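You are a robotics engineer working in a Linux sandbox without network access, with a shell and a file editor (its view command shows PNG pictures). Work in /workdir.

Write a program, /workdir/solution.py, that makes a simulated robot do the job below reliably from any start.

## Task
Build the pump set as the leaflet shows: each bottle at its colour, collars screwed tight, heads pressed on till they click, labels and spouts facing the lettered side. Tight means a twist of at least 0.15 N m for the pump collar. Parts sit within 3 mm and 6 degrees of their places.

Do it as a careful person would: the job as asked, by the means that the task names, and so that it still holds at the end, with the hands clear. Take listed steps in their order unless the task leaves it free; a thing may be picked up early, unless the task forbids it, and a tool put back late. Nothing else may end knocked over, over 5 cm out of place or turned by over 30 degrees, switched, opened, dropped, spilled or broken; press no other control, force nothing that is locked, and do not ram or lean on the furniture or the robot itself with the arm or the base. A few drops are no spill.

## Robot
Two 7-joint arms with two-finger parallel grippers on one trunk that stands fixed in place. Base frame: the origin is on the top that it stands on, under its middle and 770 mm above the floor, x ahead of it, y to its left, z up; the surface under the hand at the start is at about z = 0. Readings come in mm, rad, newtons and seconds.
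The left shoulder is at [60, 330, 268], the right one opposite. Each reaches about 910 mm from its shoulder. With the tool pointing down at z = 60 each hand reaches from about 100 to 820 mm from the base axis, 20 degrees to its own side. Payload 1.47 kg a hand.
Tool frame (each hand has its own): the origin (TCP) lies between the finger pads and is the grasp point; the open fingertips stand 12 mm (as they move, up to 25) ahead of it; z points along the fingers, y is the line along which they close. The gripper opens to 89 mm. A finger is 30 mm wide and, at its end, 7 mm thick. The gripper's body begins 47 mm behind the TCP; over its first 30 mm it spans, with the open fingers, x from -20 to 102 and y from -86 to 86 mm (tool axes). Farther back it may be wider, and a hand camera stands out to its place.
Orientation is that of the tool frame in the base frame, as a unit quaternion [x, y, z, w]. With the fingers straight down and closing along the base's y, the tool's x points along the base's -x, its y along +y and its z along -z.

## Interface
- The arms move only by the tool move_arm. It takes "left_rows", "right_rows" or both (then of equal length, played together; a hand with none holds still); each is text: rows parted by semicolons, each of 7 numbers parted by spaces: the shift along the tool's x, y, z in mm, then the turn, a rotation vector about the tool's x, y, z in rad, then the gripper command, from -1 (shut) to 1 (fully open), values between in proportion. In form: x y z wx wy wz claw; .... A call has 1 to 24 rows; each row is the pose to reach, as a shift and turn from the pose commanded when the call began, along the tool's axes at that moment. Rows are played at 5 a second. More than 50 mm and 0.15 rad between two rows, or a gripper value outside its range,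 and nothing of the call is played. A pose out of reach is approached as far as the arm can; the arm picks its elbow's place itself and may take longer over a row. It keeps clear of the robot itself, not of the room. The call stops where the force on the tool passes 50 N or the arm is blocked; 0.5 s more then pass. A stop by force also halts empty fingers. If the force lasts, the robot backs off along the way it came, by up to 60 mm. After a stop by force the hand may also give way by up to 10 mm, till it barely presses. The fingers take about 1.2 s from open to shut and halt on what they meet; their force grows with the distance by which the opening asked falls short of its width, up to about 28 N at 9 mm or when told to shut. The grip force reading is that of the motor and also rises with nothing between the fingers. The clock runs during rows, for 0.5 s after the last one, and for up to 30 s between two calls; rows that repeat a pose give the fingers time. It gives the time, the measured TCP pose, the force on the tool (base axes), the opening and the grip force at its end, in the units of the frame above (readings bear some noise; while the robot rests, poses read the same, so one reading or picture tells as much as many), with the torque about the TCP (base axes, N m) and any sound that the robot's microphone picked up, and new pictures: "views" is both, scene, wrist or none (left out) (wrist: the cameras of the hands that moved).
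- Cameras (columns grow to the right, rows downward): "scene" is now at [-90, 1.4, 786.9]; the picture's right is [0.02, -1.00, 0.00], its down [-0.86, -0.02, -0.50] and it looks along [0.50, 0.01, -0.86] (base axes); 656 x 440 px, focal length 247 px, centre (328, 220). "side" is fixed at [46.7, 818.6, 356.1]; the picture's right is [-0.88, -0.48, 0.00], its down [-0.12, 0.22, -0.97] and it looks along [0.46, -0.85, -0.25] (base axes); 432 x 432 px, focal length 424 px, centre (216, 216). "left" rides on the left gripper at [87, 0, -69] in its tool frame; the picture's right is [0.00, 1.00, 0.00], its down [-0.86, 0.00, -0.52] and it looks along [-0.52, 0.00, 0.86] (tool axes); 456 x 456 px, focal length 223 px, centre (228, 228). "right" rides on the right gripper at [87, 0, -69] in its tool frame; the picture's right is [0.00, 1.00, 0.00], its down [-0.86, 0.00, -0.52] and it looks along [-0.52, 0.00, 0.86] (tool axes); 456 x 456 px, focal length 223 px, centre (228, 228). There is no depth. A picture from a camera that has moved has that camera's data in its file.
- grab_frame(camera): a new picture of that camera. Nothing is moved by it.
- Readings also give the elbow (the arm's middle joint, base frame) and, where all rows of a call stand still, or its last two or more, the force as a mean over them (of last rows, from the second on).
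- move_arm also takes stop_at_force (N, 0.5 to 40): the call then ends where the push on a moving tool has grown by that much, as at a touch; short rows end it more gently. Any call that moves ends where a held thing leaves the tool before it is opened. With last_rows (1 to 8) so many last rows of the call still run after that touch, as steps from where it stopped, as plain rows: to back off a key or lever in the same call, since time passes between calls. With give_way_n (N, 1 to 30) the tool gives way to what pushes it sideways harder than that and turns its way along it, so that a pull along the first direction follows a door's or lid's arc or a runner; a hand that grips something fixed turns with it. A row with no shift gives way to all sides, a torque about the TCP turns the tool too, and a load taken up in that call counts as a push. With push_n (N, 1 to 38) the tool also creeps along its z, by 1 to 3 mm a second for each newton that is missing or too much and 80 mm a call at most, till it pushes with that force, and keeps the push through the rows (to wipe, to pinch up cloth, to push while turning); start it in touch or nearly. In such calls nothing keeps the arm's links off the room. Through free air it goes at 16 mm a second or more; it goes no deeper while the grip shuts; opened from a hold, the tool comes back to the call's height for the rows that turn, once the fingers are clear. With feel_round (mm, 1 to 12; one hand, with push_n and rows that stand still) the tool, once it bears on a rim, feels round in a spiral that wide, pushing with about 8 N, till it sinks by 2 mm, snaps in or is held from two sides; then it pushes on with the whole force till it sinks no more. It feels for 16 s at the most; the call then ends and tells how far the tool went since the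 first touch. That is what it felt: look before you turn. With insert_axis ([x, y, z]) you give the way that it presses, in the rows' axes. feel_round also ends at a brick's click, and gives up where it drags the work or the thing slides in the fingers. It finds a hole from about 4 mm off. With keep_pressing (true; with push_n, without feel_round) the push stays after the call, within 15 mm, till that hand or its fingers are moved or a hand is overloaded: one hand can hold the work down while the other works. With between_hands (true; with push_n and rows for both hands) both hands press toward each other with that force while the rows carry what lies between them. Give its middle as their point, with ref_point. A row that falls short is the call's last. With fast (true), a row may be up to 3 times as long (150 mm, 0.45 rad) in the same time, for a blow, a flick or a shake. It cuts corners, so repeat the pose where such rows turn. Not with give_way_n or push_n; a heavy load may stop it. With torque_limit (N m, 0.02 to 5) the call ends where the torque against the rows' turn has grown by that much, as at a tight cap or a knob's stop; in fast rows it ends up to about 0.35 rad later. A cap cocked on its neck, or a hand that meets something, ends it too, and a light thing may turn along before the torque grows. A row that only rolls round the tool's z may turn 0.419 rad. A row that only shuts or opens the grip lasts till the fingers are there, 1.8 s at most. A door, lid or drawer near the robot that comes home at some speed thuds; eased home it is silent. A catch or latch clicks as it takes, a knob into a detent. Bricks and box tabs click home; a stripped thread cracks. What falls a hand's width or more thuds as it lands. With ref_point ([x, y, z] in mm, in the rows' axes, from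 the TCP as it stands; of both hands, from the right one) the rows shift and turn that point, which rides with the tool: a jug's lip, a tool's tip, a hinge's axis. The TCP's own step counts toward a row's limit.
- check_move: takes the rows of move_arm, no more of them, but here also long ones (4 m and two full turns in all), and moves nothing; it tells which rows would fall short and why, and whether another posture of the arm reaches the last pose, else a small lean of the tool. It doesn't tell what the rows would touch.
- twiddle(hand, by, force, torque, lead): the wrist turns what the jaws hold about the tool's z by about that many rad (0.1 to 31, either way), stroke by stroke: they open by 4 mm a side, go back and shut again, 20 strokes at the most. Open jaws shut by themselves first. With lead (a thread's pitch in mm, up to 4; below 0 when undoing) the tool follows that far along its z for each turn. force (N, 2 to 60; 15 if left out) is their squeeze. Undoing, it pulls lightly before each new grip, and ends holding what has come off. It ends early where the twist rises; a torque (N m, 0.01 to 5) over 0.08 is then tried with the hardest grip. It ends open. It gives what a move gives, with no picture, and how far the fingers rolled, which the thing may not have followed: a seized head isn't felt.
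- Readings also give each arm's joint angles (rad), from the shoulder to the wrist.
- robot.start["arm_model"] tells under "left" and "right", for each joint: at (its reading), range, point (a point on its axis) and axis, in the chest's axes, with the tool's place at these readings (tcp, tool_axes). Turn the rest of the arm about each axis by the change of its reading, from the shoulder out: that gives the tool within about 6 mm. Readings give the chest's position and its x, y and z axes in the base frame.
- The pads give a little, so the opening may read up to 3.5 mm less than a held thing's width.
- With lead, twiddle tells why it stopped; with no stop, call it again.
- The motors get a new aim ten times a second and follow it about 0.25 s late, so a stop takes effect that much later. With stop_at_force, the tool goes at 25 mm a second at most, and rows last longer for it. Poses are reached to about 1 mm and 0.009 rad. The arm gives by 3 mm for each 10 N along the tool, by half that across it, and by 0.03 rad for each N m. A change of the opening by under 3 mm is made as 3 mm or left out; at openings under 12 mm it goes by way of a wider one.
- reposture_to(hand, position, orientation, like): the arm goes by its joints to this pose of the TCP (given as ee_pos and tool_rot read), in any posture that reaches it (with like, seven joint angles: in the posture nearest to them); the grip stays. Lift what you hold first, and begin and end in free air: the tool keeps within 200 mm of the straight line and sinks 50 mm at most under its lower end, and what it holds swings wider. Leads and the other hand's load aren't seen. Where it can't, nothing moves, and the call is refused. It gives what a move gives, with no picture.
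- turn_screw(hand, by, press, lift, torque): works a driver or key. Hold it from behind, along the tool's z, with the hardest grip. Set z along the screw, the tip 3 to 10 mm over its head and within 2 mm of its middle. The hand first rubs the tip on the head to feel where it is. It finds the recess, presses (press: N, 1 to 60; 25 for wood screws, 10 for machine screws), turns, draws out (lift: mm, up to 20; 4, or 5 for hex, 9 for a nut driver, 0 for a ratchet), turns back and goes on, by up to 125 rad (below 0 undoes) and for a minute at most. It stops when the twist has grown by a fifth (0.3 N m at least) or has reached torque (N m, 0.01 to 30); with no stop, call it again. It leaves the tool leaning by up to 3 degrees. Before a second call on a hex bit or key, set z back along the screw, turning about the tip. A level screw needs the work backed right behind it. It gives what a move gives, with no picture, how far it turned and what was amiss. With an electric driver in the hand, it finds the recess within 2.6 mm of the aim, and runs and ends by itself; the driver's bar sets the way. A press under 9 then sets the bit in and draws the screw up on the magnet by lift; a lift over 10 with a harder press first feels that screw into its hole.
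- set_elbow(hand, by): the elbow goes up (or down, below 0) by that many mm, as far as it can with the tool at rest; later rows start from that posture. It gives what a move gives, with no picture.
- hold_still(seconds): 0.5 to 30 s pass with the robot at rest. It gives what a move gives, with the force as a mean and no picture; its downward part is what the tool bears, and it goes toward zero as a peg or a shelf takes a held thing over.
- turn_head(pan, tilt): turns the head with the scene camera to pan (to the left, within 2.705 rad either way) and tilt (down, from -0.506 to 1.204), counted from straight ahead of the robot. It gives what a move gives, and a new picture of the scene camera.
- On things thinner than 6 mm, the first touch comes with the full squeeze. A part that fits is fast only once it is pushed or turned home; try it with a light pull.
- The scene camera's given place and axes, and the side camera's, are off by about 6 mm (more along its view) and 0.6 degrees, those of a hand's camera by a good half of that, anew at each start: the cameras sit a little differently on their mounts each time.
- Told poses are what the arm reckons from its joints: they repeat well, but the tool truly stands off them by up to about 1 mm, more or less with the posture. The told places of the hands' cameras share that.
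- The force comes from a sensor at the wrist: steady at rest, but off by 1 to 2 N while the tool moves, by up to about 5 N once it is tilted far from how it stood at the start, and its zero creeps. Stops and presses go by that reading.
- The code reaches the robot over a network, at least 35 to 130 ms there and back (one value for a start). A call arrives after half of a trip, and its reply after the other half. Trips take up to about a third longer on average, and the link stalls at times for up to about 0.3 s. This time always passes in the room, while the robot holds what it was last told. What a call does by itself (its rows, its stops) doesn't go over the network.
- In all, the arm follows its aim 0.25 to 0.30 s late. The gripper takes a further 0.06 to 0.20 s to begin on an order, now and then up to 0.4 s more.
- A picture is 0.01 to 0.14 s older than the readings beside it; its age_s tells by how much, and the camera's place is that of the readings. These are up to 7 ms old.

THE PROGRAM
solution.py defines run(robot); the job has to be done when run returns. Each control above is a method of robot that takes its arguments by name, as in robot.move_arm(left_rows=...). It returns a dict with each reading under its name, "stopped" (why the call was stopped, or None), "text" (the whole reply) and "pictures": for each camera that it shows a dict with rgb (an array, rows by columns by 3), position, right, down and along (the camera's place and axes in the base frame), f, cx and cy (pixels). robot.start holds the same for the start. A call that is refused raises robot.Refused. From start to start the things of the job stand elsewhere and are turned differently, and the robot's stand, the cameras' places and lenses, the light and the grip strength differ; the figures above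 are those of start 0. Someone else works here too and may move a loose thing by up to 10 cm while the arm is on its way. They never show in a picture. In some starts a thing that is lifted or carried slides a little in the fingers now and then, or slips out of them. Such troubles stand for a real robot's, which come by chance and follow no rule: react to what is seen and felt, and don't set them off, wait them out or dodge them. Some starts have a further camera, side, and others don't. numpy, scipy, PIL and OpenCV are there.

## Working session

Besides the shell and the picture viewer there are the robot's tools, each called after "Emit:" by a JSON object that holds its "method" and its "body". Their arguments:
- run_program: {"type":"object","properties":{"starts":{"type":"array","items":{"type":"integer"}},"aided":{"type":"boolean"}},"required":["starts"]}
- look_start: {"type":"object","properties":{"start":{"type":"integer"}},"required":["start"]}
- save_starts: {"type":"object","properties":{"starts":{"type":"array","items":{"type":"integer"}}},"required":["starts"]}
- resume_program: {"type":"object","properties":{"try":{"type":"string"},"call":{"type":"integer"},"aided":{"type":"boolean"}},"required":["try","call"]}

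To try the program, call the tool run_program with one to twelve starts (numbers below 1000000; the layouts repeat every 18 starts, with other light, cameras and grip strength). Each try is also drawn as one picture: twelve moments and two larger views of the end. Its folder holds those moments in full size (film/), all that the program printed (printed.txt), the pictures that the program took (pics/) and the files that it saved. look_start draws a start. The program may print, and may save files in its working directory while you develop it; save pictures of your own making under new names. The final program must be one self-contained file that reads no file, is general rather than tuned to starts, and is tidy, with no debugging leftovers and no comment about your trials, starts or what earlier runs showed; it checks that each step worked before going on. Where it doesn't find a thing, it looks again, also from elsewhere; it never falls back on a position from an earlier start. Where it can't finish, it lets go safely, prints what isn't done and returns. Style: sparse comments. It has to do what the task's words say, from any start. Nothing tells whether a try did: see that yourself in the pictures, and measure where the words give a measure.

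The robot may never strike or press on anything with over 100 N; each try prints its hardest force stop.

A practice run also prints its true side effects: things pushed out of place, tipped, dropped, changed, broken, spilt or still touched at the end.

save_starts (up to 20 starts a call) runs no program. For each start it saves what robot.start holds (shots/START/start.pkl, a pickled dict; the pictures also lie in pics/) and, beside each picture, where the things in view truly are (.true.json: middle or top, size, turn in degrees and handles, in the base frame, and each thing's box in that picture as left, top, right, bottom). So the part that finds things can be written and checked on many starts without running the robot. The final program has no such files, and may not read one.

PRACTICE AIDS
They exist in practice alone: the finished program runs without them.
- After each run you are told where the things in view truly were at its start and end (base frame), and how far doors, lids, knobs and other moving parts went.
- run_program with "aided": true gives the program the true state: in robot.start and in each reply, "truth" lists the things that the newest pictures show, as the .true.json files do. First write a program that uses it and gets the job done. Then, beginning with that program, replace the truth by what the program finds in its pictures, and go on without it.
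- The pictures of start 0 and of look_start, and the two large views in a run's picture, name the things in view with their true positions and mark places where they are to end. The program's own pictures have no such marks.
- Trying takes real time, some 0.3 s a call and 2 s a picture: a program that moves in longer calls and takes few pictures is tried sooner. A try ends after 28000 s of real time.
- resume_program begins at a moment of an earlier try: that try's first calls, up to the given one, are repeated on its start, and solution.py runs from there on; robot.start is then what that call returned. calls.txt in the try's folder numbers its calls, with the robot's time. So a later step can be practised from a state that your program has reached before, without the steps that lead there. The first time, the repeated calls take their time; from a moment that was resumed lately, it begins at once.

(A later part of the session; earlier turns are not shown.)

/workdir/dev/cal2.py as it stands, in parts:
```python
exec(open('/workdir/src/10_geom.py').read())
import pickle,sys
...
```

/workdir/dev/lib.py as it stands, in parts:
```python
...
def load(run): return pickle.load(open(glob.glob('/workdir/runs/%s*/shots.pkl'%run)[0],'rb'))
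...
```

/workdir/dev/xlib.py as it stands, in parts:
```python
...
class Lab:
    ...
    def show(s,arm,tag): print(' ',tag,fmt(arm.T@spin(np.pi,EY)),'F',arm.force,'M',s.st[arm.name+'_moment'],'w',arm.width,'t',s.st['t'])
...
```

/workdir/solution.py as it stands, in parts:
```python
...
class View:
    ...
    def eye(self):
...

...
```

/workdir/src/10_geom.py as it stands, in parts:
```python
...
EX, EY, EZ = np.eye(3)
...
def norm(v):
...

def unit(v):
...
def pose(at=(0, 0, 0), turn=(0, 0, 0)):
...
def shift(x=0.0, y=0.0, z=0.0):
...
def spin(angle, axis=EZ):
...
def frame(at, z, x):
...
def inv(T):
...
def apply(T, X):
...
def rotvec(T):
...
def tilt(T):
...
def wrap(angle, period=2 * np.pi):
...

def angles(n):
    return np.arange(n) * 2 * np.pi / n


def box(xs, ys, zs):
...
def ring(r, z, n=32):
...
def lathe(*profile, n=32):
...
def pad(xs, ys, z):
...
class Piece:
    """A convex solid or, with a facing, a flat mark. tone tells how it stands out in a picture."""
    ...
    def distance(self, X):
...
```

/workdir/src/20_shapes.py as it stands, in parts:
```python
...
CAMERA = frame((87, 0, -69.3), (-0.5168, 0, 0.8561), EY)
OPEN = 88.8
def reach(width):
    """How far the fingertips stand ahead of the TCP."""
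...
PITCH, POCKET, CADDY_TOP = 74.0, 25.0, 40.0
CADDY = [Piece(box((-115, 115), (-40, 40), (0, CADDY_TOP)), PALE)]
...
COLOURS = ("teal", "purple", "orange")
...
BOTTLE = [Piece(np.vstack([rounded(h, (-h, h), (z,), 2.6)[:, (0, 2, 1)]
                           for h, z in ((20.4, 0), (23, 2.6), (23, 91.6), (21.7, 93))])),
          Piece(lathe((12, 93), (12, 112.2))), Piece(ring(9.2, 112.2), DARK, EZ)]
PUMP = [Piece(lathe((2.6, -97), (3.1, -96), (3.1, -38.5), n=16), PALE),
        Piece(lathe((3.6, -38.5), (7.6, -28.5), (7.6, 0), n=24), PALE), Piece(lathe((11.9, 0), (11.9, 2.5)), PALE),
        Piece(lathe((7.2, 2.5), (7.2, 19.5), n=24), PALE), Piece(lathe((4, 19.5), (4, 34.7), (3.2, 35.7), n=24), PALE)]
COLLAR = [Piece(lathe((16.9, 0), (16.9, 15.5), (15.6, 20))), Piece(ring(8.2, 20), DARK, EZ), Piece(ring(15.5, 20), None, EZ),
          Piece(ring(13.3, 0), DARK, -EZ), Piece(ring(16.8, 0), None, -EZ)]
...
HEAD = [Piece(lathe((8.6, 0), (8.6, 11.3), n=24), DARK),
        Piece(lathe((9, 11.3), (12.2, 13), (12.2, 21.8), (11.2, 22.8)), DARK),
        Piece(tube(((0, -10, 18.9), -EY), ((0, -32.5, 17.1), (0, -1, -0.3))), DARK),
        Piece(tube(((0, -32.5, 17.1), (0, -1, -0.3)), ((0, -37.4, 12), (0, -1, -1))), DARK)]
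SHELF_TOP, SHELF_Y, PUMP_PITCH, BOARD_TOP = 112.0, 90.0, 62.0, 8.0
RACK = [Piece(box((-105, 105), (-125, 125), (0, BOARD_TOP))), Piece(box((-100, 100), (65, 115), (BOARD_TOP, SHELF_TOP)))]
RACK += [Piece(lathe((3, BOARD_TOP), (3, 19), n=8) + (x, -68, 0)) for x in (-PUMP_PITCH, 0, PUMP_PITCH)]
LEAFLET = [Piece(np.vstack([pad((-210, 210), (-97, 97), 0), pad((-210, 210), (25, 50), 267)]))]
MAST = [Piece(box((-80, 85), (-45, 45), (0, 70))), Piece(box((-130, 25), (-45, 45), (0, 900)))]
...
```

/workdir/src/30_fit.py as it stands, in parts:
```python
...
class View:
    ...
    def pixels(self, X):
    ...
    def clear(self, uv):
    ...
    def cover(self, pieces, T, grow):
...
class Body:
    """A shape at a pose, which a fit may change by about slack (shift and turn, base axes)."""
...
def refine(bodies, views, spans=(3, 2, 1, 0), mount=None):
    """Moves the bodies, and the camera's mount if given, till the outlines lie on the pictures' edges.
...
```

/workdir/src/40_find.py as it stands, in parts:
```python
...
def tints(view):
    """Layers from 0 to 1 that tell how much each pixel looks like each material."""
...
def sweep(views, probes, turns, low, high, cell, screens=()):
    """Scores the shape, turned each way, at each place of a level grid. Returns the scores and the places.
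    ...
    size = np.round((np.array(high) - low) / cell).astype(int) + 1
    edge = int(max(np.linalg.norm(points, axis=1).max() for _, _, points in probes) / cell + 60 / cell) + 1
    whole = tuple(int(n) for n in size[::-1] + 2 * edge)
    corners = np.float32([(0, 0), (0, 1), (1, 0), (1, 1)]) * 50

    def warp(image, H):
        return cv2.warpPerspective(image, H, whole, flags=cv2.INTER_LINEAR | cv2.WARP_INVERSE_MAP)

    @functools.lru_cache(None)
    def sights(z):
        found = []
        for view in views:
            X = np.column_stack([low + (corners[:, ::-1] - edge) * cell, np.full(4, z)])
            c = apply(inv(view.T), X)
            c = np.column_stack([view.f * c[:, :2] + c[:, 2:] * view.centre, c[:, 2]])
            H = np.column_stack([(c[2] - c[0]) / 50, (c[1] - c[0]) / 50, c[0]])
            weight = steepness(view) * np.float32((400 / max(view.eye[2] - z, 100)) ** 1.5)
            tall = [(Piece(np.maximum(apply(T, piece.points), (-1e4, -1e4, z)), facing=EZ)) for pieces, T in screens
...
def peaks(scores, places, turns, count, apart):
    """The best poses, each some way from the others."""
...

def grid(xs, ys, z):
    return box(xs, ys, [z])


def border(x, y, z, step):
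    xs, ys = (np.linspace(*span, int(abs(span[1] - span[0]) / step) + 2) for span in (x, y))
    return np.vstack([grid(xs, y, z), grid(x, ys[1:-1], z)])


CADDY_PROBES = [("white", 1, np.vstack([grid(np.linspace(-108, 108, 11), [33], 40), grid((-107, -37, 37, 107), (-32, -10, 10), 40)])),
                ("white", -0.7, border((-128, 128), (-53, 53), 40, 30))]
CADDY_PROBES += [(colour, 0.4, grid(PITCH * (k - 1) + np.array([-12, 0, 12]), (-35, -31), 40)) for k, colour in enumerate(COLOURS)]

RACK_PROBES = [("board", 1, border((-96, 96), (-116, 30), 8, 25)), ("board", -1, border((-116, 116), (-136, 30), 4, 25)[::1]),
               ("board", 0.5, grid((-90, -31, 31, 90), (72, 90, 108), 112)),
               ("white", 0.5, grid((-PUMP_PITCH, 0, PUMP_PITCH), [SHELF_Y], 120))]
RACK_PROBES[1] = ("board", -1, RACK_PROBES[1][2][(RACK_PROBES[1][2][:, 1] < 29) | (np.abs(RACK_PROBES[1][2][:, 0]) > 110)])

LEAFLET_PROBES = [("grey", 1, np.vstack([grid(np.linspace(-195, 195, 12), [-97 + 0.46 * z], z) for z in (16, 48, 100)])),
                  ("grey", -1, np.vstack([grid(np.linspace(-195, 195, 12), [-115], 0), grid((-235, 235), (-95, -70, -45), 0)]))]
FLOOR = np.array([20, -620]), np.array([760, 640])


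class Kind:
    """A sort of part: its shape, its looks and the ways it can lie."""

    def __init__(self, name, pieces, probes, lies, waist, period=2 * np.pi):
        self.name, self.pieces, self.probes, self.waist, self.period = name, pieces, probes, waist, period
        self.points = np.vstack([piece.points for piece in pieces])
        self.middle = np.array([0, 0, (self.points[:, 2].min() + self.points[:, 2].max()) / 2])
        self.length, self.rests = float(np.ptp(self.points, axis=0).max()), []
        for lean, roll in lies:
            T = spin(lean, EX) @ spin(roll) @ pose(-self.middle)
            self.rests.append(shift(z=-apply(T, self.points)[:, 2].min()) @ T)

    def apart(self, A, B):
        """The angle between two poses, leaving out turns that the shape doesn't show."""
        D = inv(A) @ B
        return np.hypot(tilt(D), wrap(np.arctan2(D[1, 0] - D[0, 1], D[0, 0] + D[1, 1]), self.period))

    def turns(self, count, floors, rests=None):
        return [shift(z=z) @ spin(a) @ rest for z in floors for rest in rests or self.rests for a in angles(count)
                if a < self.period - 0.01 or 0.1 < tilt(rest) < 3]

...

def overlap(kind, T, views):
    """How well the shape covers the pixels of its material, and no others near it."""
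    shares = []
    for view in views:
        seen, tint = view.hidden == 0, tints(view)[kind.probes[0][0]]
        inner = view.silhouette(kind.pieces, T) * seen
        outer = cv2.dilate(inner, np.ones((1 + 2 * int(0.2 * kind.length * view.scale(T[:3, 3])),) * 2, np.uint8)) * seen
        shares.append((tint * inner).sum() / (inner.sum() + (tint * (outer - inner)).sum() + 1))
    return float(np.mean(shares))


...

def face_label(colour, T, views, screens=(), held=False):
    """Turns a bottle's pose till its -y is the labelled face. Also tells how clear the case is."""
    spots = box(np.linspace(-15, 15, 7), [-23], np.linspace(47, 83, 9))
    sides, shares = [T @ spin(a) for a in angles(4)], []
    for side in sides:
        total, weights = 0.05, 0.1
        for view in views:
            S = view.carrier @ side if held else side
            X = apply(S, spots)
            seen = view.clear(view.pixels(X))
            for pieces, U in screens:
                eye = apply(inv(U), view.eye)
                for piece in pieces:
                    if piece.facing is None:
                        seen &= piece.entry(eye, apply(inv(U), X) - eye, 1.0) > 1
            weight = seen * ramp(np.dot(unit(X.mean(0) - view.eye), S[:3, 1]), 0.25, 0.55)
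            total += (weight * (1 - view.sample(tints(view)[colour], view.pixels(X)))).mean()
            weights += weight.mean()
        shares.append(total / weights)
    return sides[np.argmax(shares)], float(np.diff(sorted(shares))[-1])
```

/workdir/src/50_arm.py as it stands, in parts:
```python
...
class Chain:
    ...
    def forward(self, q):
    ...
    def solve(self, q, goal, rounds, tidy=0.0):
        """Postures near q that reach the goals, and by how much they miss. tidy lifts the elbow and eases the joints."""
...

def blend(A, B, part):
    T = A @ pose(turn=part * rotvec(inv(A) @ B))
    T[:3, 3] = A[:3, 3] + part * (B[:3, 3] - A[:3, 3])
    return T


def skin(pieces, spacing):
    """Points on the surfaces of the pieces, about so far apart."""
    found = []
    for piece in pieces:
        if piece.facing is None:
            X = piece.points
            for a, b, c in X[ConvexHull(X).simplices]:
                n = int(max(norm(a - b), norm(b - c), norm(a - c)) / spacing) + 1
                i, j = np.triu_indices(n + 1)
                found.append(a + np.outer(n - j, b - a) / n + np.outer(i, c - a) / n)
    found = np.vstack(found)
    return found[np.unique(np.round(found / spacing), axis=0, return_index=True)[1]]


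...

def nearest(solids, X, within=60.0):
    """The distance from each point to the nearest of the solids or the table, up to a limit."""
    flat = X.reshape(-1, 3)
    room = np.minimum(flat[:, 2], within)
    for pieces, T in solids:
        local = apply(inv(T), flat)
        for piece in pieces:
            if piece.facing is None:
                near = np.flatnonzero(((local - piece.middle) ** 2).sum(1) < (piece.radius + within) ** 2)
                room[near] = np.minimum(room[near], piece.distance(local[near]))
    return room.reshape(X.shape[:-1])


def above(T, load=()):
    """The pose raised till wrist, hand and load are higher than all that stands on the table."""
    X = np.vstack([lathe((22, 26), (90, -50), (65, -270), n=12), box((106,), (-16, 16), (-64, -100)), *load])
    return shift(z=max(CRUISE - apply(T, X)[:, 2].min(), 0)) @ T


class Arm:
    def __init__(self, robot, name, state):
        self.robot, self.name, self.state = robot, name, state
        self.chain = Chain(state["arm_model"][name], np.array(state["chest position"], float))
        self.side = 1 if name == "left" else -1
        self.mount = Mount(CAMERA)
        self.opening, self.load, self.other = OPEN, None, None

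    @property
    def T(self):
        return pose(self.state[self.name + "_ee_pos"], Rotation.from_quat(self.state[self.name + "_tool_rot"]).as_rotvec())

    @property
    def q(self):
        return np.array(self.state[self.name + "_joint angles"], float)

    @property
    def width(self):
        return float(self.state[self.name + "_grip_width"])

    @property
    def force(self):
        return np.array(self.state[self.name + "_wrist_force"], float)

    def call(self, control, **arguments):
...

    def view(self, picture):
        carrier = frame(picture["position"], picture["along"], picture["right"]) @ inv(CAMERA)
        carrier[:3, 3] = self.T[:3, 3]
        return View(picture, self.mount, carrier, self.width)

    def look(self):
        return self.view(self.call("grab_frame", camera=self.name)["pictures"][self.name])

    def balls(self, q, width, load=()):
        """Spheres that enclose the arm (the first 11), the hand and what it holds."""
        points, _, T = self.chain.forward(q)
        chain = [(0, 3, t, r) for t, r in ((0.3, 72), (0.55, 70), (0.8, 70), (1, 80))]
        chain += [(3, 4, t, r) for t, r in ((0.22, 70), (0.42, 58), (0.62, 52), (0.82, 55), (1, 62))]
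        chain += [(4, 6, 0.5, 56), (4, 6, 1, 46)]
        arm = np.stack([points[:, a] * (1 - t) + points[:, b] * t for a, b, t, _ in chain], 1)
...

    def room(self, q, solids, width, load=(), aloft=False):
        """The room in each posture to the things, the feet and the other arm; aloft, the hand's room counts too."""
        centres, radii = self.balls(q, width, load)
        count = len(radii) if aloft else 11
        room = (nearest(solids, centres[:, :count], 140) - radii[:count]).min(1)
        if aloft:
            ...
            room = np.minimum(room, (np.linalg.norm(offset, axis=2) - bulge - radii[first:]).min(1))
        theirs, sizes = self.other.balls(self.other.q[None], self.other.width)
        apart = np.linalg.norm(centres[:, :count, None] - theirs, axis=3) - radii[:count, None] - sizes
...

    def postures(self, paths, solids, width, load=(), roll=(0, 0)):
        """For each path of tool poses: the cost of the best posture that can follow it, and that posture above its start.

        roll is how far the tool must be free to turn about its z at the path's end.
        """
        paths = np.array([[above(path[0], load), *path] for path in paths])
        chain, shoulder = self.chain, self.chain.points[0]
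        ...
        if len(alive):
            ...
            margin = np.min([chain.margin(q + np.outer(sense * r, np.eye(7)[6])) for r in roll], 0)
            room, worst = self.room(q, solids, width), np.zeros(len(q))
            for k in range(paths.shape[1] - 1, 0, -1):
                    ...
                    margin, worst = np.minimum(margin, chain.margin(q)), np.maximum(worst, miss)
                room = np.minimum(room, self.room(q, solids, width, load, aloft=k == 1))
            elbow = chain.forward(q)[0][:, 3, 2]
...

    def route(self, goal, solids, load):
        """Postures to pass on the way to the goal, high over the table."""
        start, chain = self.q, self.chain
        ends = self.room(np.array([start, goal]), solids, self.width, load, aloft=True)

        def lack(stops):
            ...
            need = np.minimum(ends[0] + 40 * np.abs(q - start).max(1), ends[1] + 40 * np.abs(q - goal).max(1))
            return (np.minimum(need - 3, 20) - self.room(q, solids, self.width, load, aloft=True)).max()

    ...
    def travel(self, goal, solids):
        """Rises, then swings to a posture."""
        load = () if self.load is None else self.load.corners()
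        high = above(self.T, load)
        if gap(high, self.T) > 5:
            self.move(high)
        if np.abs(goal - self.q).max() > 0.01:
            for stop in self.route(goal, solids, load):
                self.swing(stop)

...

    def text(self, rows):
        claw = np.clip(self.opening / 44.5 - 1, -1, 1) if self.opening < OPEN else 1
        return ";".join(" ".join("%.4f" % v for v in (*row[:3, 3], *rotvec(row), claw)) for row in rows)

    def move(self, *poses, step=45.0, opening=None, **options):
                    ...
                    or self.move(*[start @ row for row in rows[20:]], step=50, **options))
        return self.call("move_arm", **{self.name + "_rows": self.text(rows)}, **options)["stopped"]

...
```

View /workdir/dev/a0.png

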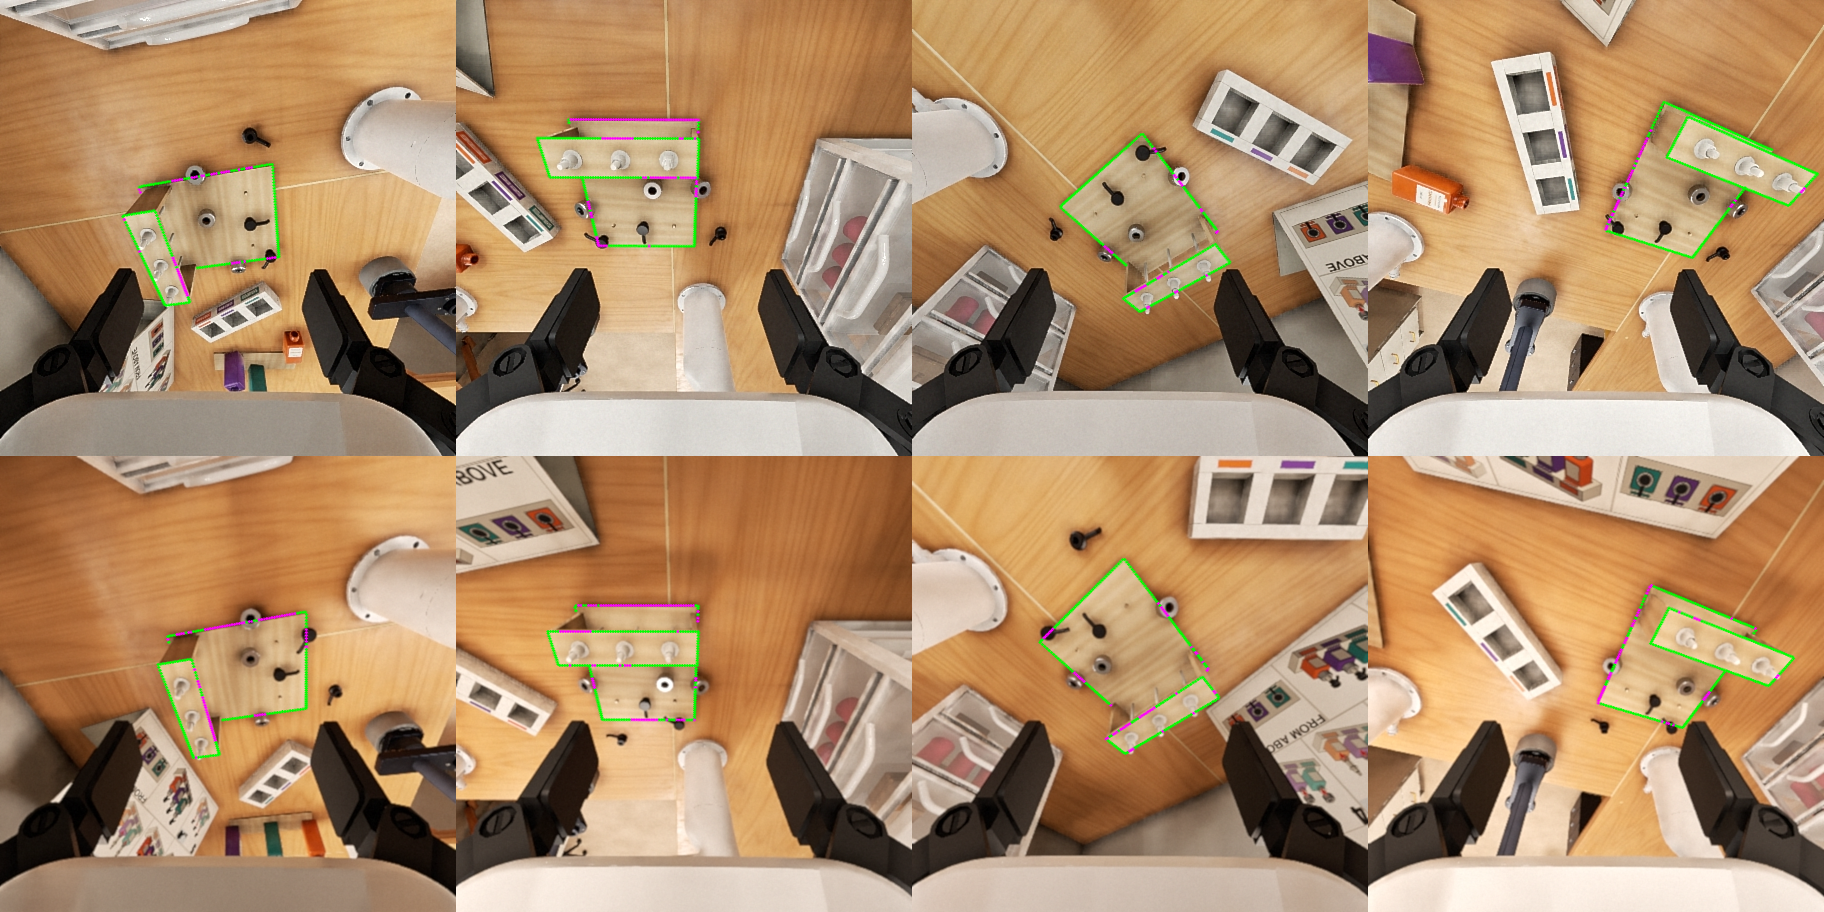

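```bash
cd /workdir; cp -r src dev/src_v1; python3 - <<'E'
s=open('src/40_find.py').read()
head=s[:s.index('def grid(')]
rest='''def border(x, y, z, step):
    xs, ys = (np.linspace(*span, int(abs(span[1] - span[0]) / step) + 2) for span in (x, y))
    return np.vstack([pad(xs, y, z), pad(x, ys[1:-1], z)])


FLOOR = np.array([20, -620]), np.array([760, 640])
CADDY_PROBES = [("white", 1, np.vstack([pad(np.linspace(-108, 108, 11), [33], 40), pad((-107, -37, 37, 107), (-32, -10, 10), 40)])),
                ("white", -0.7, border((-128, 128), (-53, 53), 40, 30))]
CADDY_PROBES += [(colour, 0.4, pad(PITCH * (k - 1) + np.array([-12, 0, 12]), (-35, -31), 40)) for k, colour in enumerate(COLOURS)]
RACK_PROBES = [("board", 1, border((-96, 96), (-116, 30), 8, 25)),
               ("board", -1, np.vstack([pad((-116, 116), np.linspace(-136, 30, 8), 4), pad(np.linspace(-93, 93, 9), [-136], 4)])),
               ("board", 0.5, pad((-90, -31, 31, 90), (72, 90, 108), SHELF_TOP)),
               ("white", 0.5, pad((-PUMP_PITCH, 0, PUMP_PITCH), [SHELF_Y], 120))]
LEAFLET_PROBES = [("grey", 1, np.vstack([pad(np.linspace(-195, 195, 12), [-97 + 0.46 * z], z) for z in (16, 48, 100)])),
                  ("grey", -1, np.vstack([pad(np.linspace(-195, 195, 12), [-115], 0), pad((-235, 235), (-95, -70, -45), 0)]))]


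def spot(views, probes, yaws, cell):
    """The best score and pose of a large thing that stands on the table."""
    turns = [spin(yaw) for yaw in yaws]
    return peaks(*sweep(views, probes, turns, *FLOOR, cell), turns, 1, 0)[0]


def calibrate(near, far, caddy):
    """Finds how a hand's camera sits on it, from the caddy seen from several sides."""
    body = Body(CADDY, caddy, (20, 20, 0.7, 0.001, 0.001, 0.1))
    refine([body], near, (10, 8, 6, 4, 2), near[0].mount)
    return refine([body], near + far, (3, 2, 0, 0), near[0].mount)


def best_views(views, centre, size, count=5):
    """The nearest views that show all of a thing from above."""
    corners = centre + box(*[(-size, size)] * 3)
    fit = [view for view in views if view.clear(view.pixels(centre)) and view.inside(view.pixels(corners)).all()
           and unit(view.eye - centre)[2] > 0.5]
    return sorted(fit, key=lambda view: norm(view.eye - centre))[:count]


'''
tail=s[s.index('def overlap('):]
tail=tail.replace('def face_label(colour, T, views, screens=(), held=False):','def face_label(colour, T, views, screens):').replace('            S = view.carrier @ side if held else side\n            X = apply(S, spots)','            X = apply(side, spots)').replace('S[:3, 1]','side[:3, 1]')
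tail=tail.replace('tints(view)[kind.probes[0][0]]','tints(view)[kind.tint]')
open('src/40_find.py','w').write(head+rest+tail)
open('src/45_kinds.py','w').write('''

# ---------------------------------------------------------------- the parts

DOWN = frame((0, 0, 0), -EZ, EX)


class Grasp:
    """A pinch on a part's axis at a height, so far inside the pads; T is the tool in the part's frame.

    A pitch of 0 comes from above the part. A pitched pad takes the axis near its corner, to keep off
    the part's lower end or, to give the part to the other hand, its upper end.
    """

    def __init__(self, width, play, height, inset, azimuth, pitch, cost, gives=False):
        self.width, self.opening, self.cost, self.gives = width, width + 2 * play, cost, gives
        self.pinch = np.array([0, 0, height], float)
        aside = (15 - inset) * np.clip(2 * np.sin(pitch), -1, 1) * (1 if gives else -1)
        self.T = pose(self.pinch) @ spin(azimuth) @ spin(pitch, EY) @ DOWN @ shift(aside, 0, inset - reach(width))


def takes(width, play, depths, azimuths):
    """The grasps by which a part can be put in its place."""
    return [Grasp(width, play, height, inset, azimuth, pitch, 0.5 * i + 2 * abs(pitch) + extra)
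            for i, (height, inset) in enumerate(depths) for azimuth, extra in azimuths for pitch in (0, -0.25, 0.25, -0.5, 0.5)]


def gives(width, play, height, inset, count):
    """The grasps that leave a part's upper end free for the other hand."""
    return [Grasp(width, play, height, inset, azimuth, pitch, 5.0, True)
            for azimuth in angles(count) for pitch in np.radians(np.arange(60, 301, 15))]


class Kind:
    """A sort of part: its shape, its looks, the ways it can lie (lean and roll), and how it is handled.

    level is the height of its origin once in place, entry how far above that it begins to engage,
    and drop the height from which it slides home by itself.
    """

    def __init__(self, name, pieces, probes, lies, period, waist, level, entry, drop, grasps):
        self.name, self.pieces, self.probes, self.tint = name, pieces, probes, probes[0][0]
        self.period, self.waist, self.level, self.entry, self.drop, self.grasps = period, waist, level, entry, drop, grasps
        self.points = np.vstack([piece.points for piece in pieces])
        self.middle = np.array([0, 0, (self.points[:, 2].min() + self.points[:, 2].max()) / 2])
        self.length, self.round = float(np.ptp(self.points, axis=0).max()), period < 1
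        self.corners = skin(pieces, 22)
        self.rests = [self.resting(spin(lean, EX) @ spin(roll) @ pose(-self.middle)) for lean, roll in lies]

    def resting(self, T):
        return shift(z=-apply(T, self.points)[:, 2].min()) @ T

    def apart(self, A, B):
        """The angle between two poses, leaving out turns that the shape doesn't show."""
        D = inv(A) @ B
        return np.hypot(tilt(D), wrap(np.arctan2(D[1, 0] - D[0, 1], D[0, 0] + D[1, 1]), self.period))

    def turns(self, count, floors, rests=None):
        return [shift(z=z) @ spin(a) @ rest for z in floors for rest in rests or self.rests for a in angles(count)
                if a < self.period - 0.01 or 0.1 < tilt(rest) < 3]


def bottle(colour):
    inside = np.vstack([box((-17, 17), (-17, 17), (8, 50, 76, 90)), ring(11, 104, 4)])
    outside = np.vstack([box((-31, 31), (-14, 14), (20, 90)), box((-30, 30), (-30, 30), (20, 90)), pad((-20, 20), (-9, 9), 108),
                         pad((-10, 10), (-10, 10), -9), [(0, 0, 120)] * 2])
    probes = [(colour, 1, inside), (colour, -0.8, outside), ("hole", 0.25, ring(5, 112, 4)),
              ("white", 0.3, box((-12, 12), (-12, 12), (54, 76))), ("white", -0.3, outside)]
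    return Kind(colour + " bottle", BOTTLE, probes, [(0, 0), (0.22, 0), (0.22, np.pi / 4), (np.pi / 2, 0)], np.pi / 2,
                waist=46.5, level=12, entry=28, drop=20,
                grasps=takes(48, 8, [(80, 13)], [(a, 0) for a in angles(4)]) + gives(48, 8, 30, 12, 4))


ALL_ROUND = [(a, 0) for a in angles(16)]
BOTTLES = [bottle(colour) for colour in COLOURS]
PUMPS = Kind("pump", PUMP, [("white", 1, box([0], [0], (-80, -60, -40, -25, -15, -5, 0, 5, 15, 28))),
                            ("white", -1, box((-17, 17), [0], (-80, -55, -30, -10, 12, 30)))],
             [(1.48, 0)], 0.1, waist=-5, level=124, entry=97, drop=15,
             grasps=takes(14.3, 8, [(12, 7.5)], ALL_ROUND) + gives(15, 6, -14, 6, 36))
COLLARS = Kind("collar", COLLAR, [("grey", 1, ring(12.5, 18, 10)), ("dark", 0.6, ring(3, 18, 4)),
                                  ("dark", -0.6, ring(12.5, 18, 10)), ("grey", -1, ring(25, 12, 10))],
               [(0, 0), (np.pi, 0), (np.pi / 2, 0)], 0.1, waist=10, level=116, entry=44, drop=6,
               grasps=takes(34, 5.5, [(11.5, 7), (14.5, 5)], ALL_ROUND) + gives(34, 5.5, 1, 4.5, 36))
HEADS = Kind("head", HEAD, [("black", 1, np.vstack([lathe((4, 4), (7, 17), n=4), [(0, -17, 18.5), (0, -25, 18), (0, -33, 16)]])),
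                            ("black", -1, np.vstack([ring(19, 15, 8)[[0, 1, 2, 3, 4, 5, 7]], pad((-10, 10), [-28], 17),
                                                    [(0, -19, 4), (0, 0, -7), (0, 0, 30)]]))],
             [(0, 0), (np.pi, 0)] + [(lean, s * 1.34) for lean in (1.3, 1.57) for s in (-1, 1)], 2 * np.pi,
             waist=15, level=148.8, entry=11, drop=2.5,
             grasps=takes(24.8, 6, [(17.5, 7.5), (18, 5)], [(s * np.pi / 2 + d, abs(d)) for s in (-1, 1) for d in (0, -0.3, 0.3)])
             + gives(17.2, 6, 2.5, 5, 36))
''')
a=open('src/50_arm.py').read()
i,j=a.index('def blend('),a.index('@functools.lru_cache(None)\ndef hand_skin')
moved=a[i:j]; a=a[:i]+a[j:]
g=open('src/10_geom.py').read()
blend_,skin_=moved[:moved.index('def skin(')],moved[moved.index('def skin('):]
g=g.replace('def angles(',blend_+'def angles(')+'\n\n'+skin_.rstrip()+'\n'
open('src/10_geom.py','w').write(g)
a=a.replace('''def nearest(solids, X, within=60.0):
    """The distance from each point to the nearest of the solids or the table, up to a limit."""
    flat = X.reshape(-1, 3)
    room = np.minimum(flat[:, 2], within)
    for pieces, T in solids:
        local = apply(inv(T), flat)
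        for piece in pieces:
            if piece.facing is None:
                near = np.flatnonzero(((local - piece.middle) ** 2).sum(1) < (piece.radius + within) ** 2)
                room[near] = np.minimum(room[near], piece.distance(local[near]))
    return room.reshape(X.shape[:-1])
''','''def nearest(solids, X, within):
    """The distance from each point to the nearest of the solids, up to a limit."""
    flat = X.reshape(-1, 3)
    room, (x, y, z) = np.full(len(flat), float(within)), np.ascontiguousarray(flat.T)
    for pieces, T in solids:
        for piece in pieces:
            if piece.facing is None:
                corners = apply(T, piece.points)
                low, high = corners.min(0) - within, corners.max(0) + within
                near = np.flatnonzero((z < high[2]) & (y > low[1]) & (y < high[1]) & (x > low[0]) & (x < high[0]))
                room[near] = np.minimum(room[near], piece.distance(apply(inv(T), flat[near])))
    return room.reshape(X.shape[:-1])
''')
a=a.replace('''def above(T, load=()):''','''def upright(at, yaw):
    """The tool pointing down, with its camera toward yaw."""
    return pose(at, yaw * EZ) @ DOWN


def above(T, load=()):''')
a=a.replace('''        self.opening, self.load, self.other = OPEN, None, None
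''','''        self.opening, self.load, self.other = OPEN, None, None
        seed = np.array([[self.side * self.chain.axes[0, 2] * 0.85, -0.3, 0, 2.2, 0, 1.2, 0]])
        parks = np.array([upright((230, 520 * self.side, 400), yaw) for yaw in angles(12)])
        q, miss = self.chain.solve(np.repeat(seed, len(parks), 0), parks, 45, tidy=0.5)
        self.rest = q[np.argmin(miss + np.abs(q[:, 6]))]
''')
a=a.replace('''    @property
    def force(self):
        return np.array(self.state[self.name + "_wrist_force"], float)
''','''    @property
    def aside(self):
        return self.side * self.T[1, 3] > 480 and self.T[2, 3] > 300

    @property
    def carried(self):
        return () if self.load is None else apply(self.load.T, self.load.kind.corners)
''')
a=a.replace('''    def view(self, picture):
        carrier = frame(picture["position"], picture["along"], picture["right"]) @ inv(CAMERA)
        carrier[:3, 3] = self.T[:3, 3]
        return View(picture, self.mount, carrier, self.width)

    def look(self):
        return self.view(self.call("grab_frame", camera=self.name)["pictures"][self.name])
''','''    def look(self):
        picture = self.call("grab_frame", camera=self.name)["pictures"][self.name]
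        carrier = frame(picture["position"], picture["along"], picture["right"]) @ inv(CAMERA)
        carrier[:3, 3] = self.T[:3, 3]
        view = View(picture, self.mount, carrier, self.width)
        if self.load:
            view.cover(self.load.kind.pieces, carrier @ self.load.T, 4)
        return view
''')
a=a.replace('''    def room(self, q, solids, width, load=(), aloft=False):''','''    def room(self, q, solids, width, beside, load=(), aloft=False):''')
a=a.replace('''self.other.balls(self.other.q[None], self.other.width)''','''self.other.balls(beside[None], self.other.width)''')
a=a.replace('''    def postures(self, paths, solids, width, load=(), roll=(0, 0)):''','''    def postures(self, paths, solids, width, load=(), roll=(0, 0), beside=None):''')
a=a.replace('''        roll is how far the tool must be free to turn about its z at the path's end.
        """
''','''        roll is how far the tool must be free to turn about its z at the path's end; beside is the
        other arm's posture, if it isn't to be put aside.
        """
        if beside is None:
            beside = self.other.q if self.other.aside else self.other.rest
''')
a=a.replace('self.room(q, solids, width), np.zeros','self.room(q, solids, width, beside), np.zeros').replace('self.room(q, solids, width, load, aloft=k == 1)','self.room(q, solids, width, beside, load, aloft=k == 1)')
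a=a.replace('''    def route(self, goal, solids, load):
        """Postures to pass on the way to the goal, high over the table."""
        start, chain = self.q, self.chain
        ends = self.room(np.array([start, goal]), solids, self.width, load, aloft=True)
''','''    def route(self, goal, solids):
        """Postures to pass on the way to the goal, high over the table."""
        start, chain = self.q, self.chain
        room = functools.partial(self.room, solids=solids, width=self.width, beside=self.other.q, load=self.carried, aloft=True)
        ends = room(np.array([start, goal]))
''').replace('self.room(q, solids, self.width, load, aloft=True)).max()','room(q)).max()')
a=a.replace('''        load = () if self.load is None else self.load.corners()
        high = above(self.T, load)
''','''        high = above(self.T, self.carried)
''').replace('self.route(goal, solids, load)','self.route(goal, solids)')
a+='''
    def press(self, force, feel=None):
        """Pushes straight down, feeling round for the way in if asked to; tells whether something clicked."""
        options = {"push_n": force, "insert_axis": (-self.T[2, :3]).tolist(), **({"feel_round": feel} if feel else {})}
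        text = self.call("move_arm", **{self.name + "_rows": self.text([np.eye(4)] * 12)}, **options)["text"]
        return any(line.startswith("heard") and ("snap" in line or "click" in line) for line in text.splitlines())

    def roll(self, sense, step, **options):
        """Turns the tool about its z as far as the wrist allows; returns why it was stopped, if it was."""
        _, axes, T = self.chain.forward(self.q[None])
        onward = sense * np.dot(axes[0, 6], T[0, :3, 2]) > 0
        free = self.chain.high[6] - self.q[6] if onward else self.q[6] - self.chain.low[6]
        rows = [spin(sense * step * (i + 1)) for i in range(min(int((free - 0.3) / step), 22))]
        text = self.text(rows, [(0, 0, sense * step * (i + 1)) for i in range(len(rows))])
        return rows and self.call("move_arm", **{self.name + "_rows": text}, **options)["stopped"]
'''
a=a.replace('''        rows = [spin(sense * step * (i + 1)) for i in range(min(int((free - 0.3) / step), 22))]
        text = self.text(rows, [(0, 0, sense * step * (i + 1)) for i in range(len(rows))])
        return rows and self.call("move_arm", **{self.name + "_rows": text}, **options)["stopped"]
''','''        rows = [(0, 0, 0, 0, 0, sense * step * (i + 1)) for i in range(min(int((free - 0.3) / step), 22))]
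        return self.play(rows, **options)["stopped"] if rows else None
''')
a=a.replace('''    def text(self, rows):
        claw = np.clip(self.opening / 44.5 - 1, -1, 1) if self.opening < OPEN else 1
        return ";".join(" ".join("%.4f" % v for v in (*row[:3, 3], *rotvec(row), claw)) for row in rows)
''','''    def play(self, rows, **options):
        claw = np.clip(self.opening / 44.5 - 1, -1, 1) if self.opening < OPEN else 1
        text = ";".join(" ".join("%.4f" % v for v in (*row, claw)) for row in rows)
        return self.call("move_arm", **{self.name + "_rows": text}, **options)
''')
a=a.replace('''self.call("move_arm", **{self.name + "_rows": self.text(rows)}, **options)["stopped"]''','''self.play([(*row[:3, 3], *rotvec(row)) for row in rows], **options)["stopped"]''')
a=a.replace('''self.call("move_arm", **{self.name + "_rows": self.text([np.eye(4)] * 12)}, **options)["text"]''','''self.play(np.zeros((12, 6)), **options)["text"]''')
open('src/50_arm.py','w').write(a)
s=open('src/20_shapes.py').read()
s=s.replace("LEAFLET = [","RACK_FACES = [RACK[0], Piece(pad((-100, 100), (65, 115), SHELF_TOP), None, EZ)]\nTABLE = [Piece(box((-200, 1000), (-1000, 1000), (-30, 0)))]\nLEAFLET = [")
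open('src/20_shapes.py','w').write(s)
E
grep -n "heard" -r runs/013*/printed.txt | head -5; grep -n "twiddle" -A3 runs/013*/printed.txt | head -20 | cut -c1-400
```

```text
56:  [362.9] move_arm: the right tool went since the first touch: [-0.3, 0.7, -7.5] | heard: snap
57:    ["right joints allow a turn about the tool's z of: [5.236, -0.698]", 'the right tool went since the first touch: [-0.3, 0.7, -7.5]', 'heard: snap', 'stopped in row 10 (right hand): it sank and bears again, or is held from two sides; the commanded pose is now the measured one']
89:  [385.8] move_arm: heard: snap
90:    ["right joints allow a turn about the tool's z of: [5.411, -0.873]", 'heard: snap']
22:  [300.2] twiddle stopped: the twist at the wrist rose to the torque asked for
23:  [300.2] twiddle: fingers rolled: 0.192 | strokes: 2
24-  tw 0.25 [377.2  75.  135.1] yaw 148.6 tilt 0.3 F [-0.3 -0.1  0.4] M [0.02, -0.06, 0.0] w 49.7 t 300.2
25-    ['fingers rolled: 0.192', 'strokes: 2', 'stopped: the twist at the wrist rose to the torque asked for']
26-   truth pump caddy [378.0, 75.0, 20.0] 88.0 0
--
29:  [314.7] twiddle stopped: the twist at the wrist rose to the torque asked for
30:  [314.7] twiddle: fingers rolled: 0.384 | strokes: 2
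31-  tw 0.35 [377.7  74.4 135.3] yaw 116.7 tilt 0.2 F [-0.2  0.1  0. ] M [-0.01, -0.03, -0.01] w 49.7 t 314.7
32-    ['fingers rolled: 0.384', 'strokes: 2', 'stopped: the twist at the wrist rose to the torque asked for']
33-   truth pump caddy [378.0, 75.0, 20.0] 88.0 0
--
36:  [339.6] twiddle: fingers rolled: 2.007 | strokes: 3
37-  tw 0.50 [375.8  74.8 135.6] yaw 124.3 tilt 0.7 F [-0.2 -0.2  0.5] M [0.03, -0.04, -0.01] w 50.0 t 339.6
38-    ['fingers rolled: 2.007', 'strokes: 3']
39-   truth pump caddy [378.0, 75.0, 20.0] 88.0 0
```

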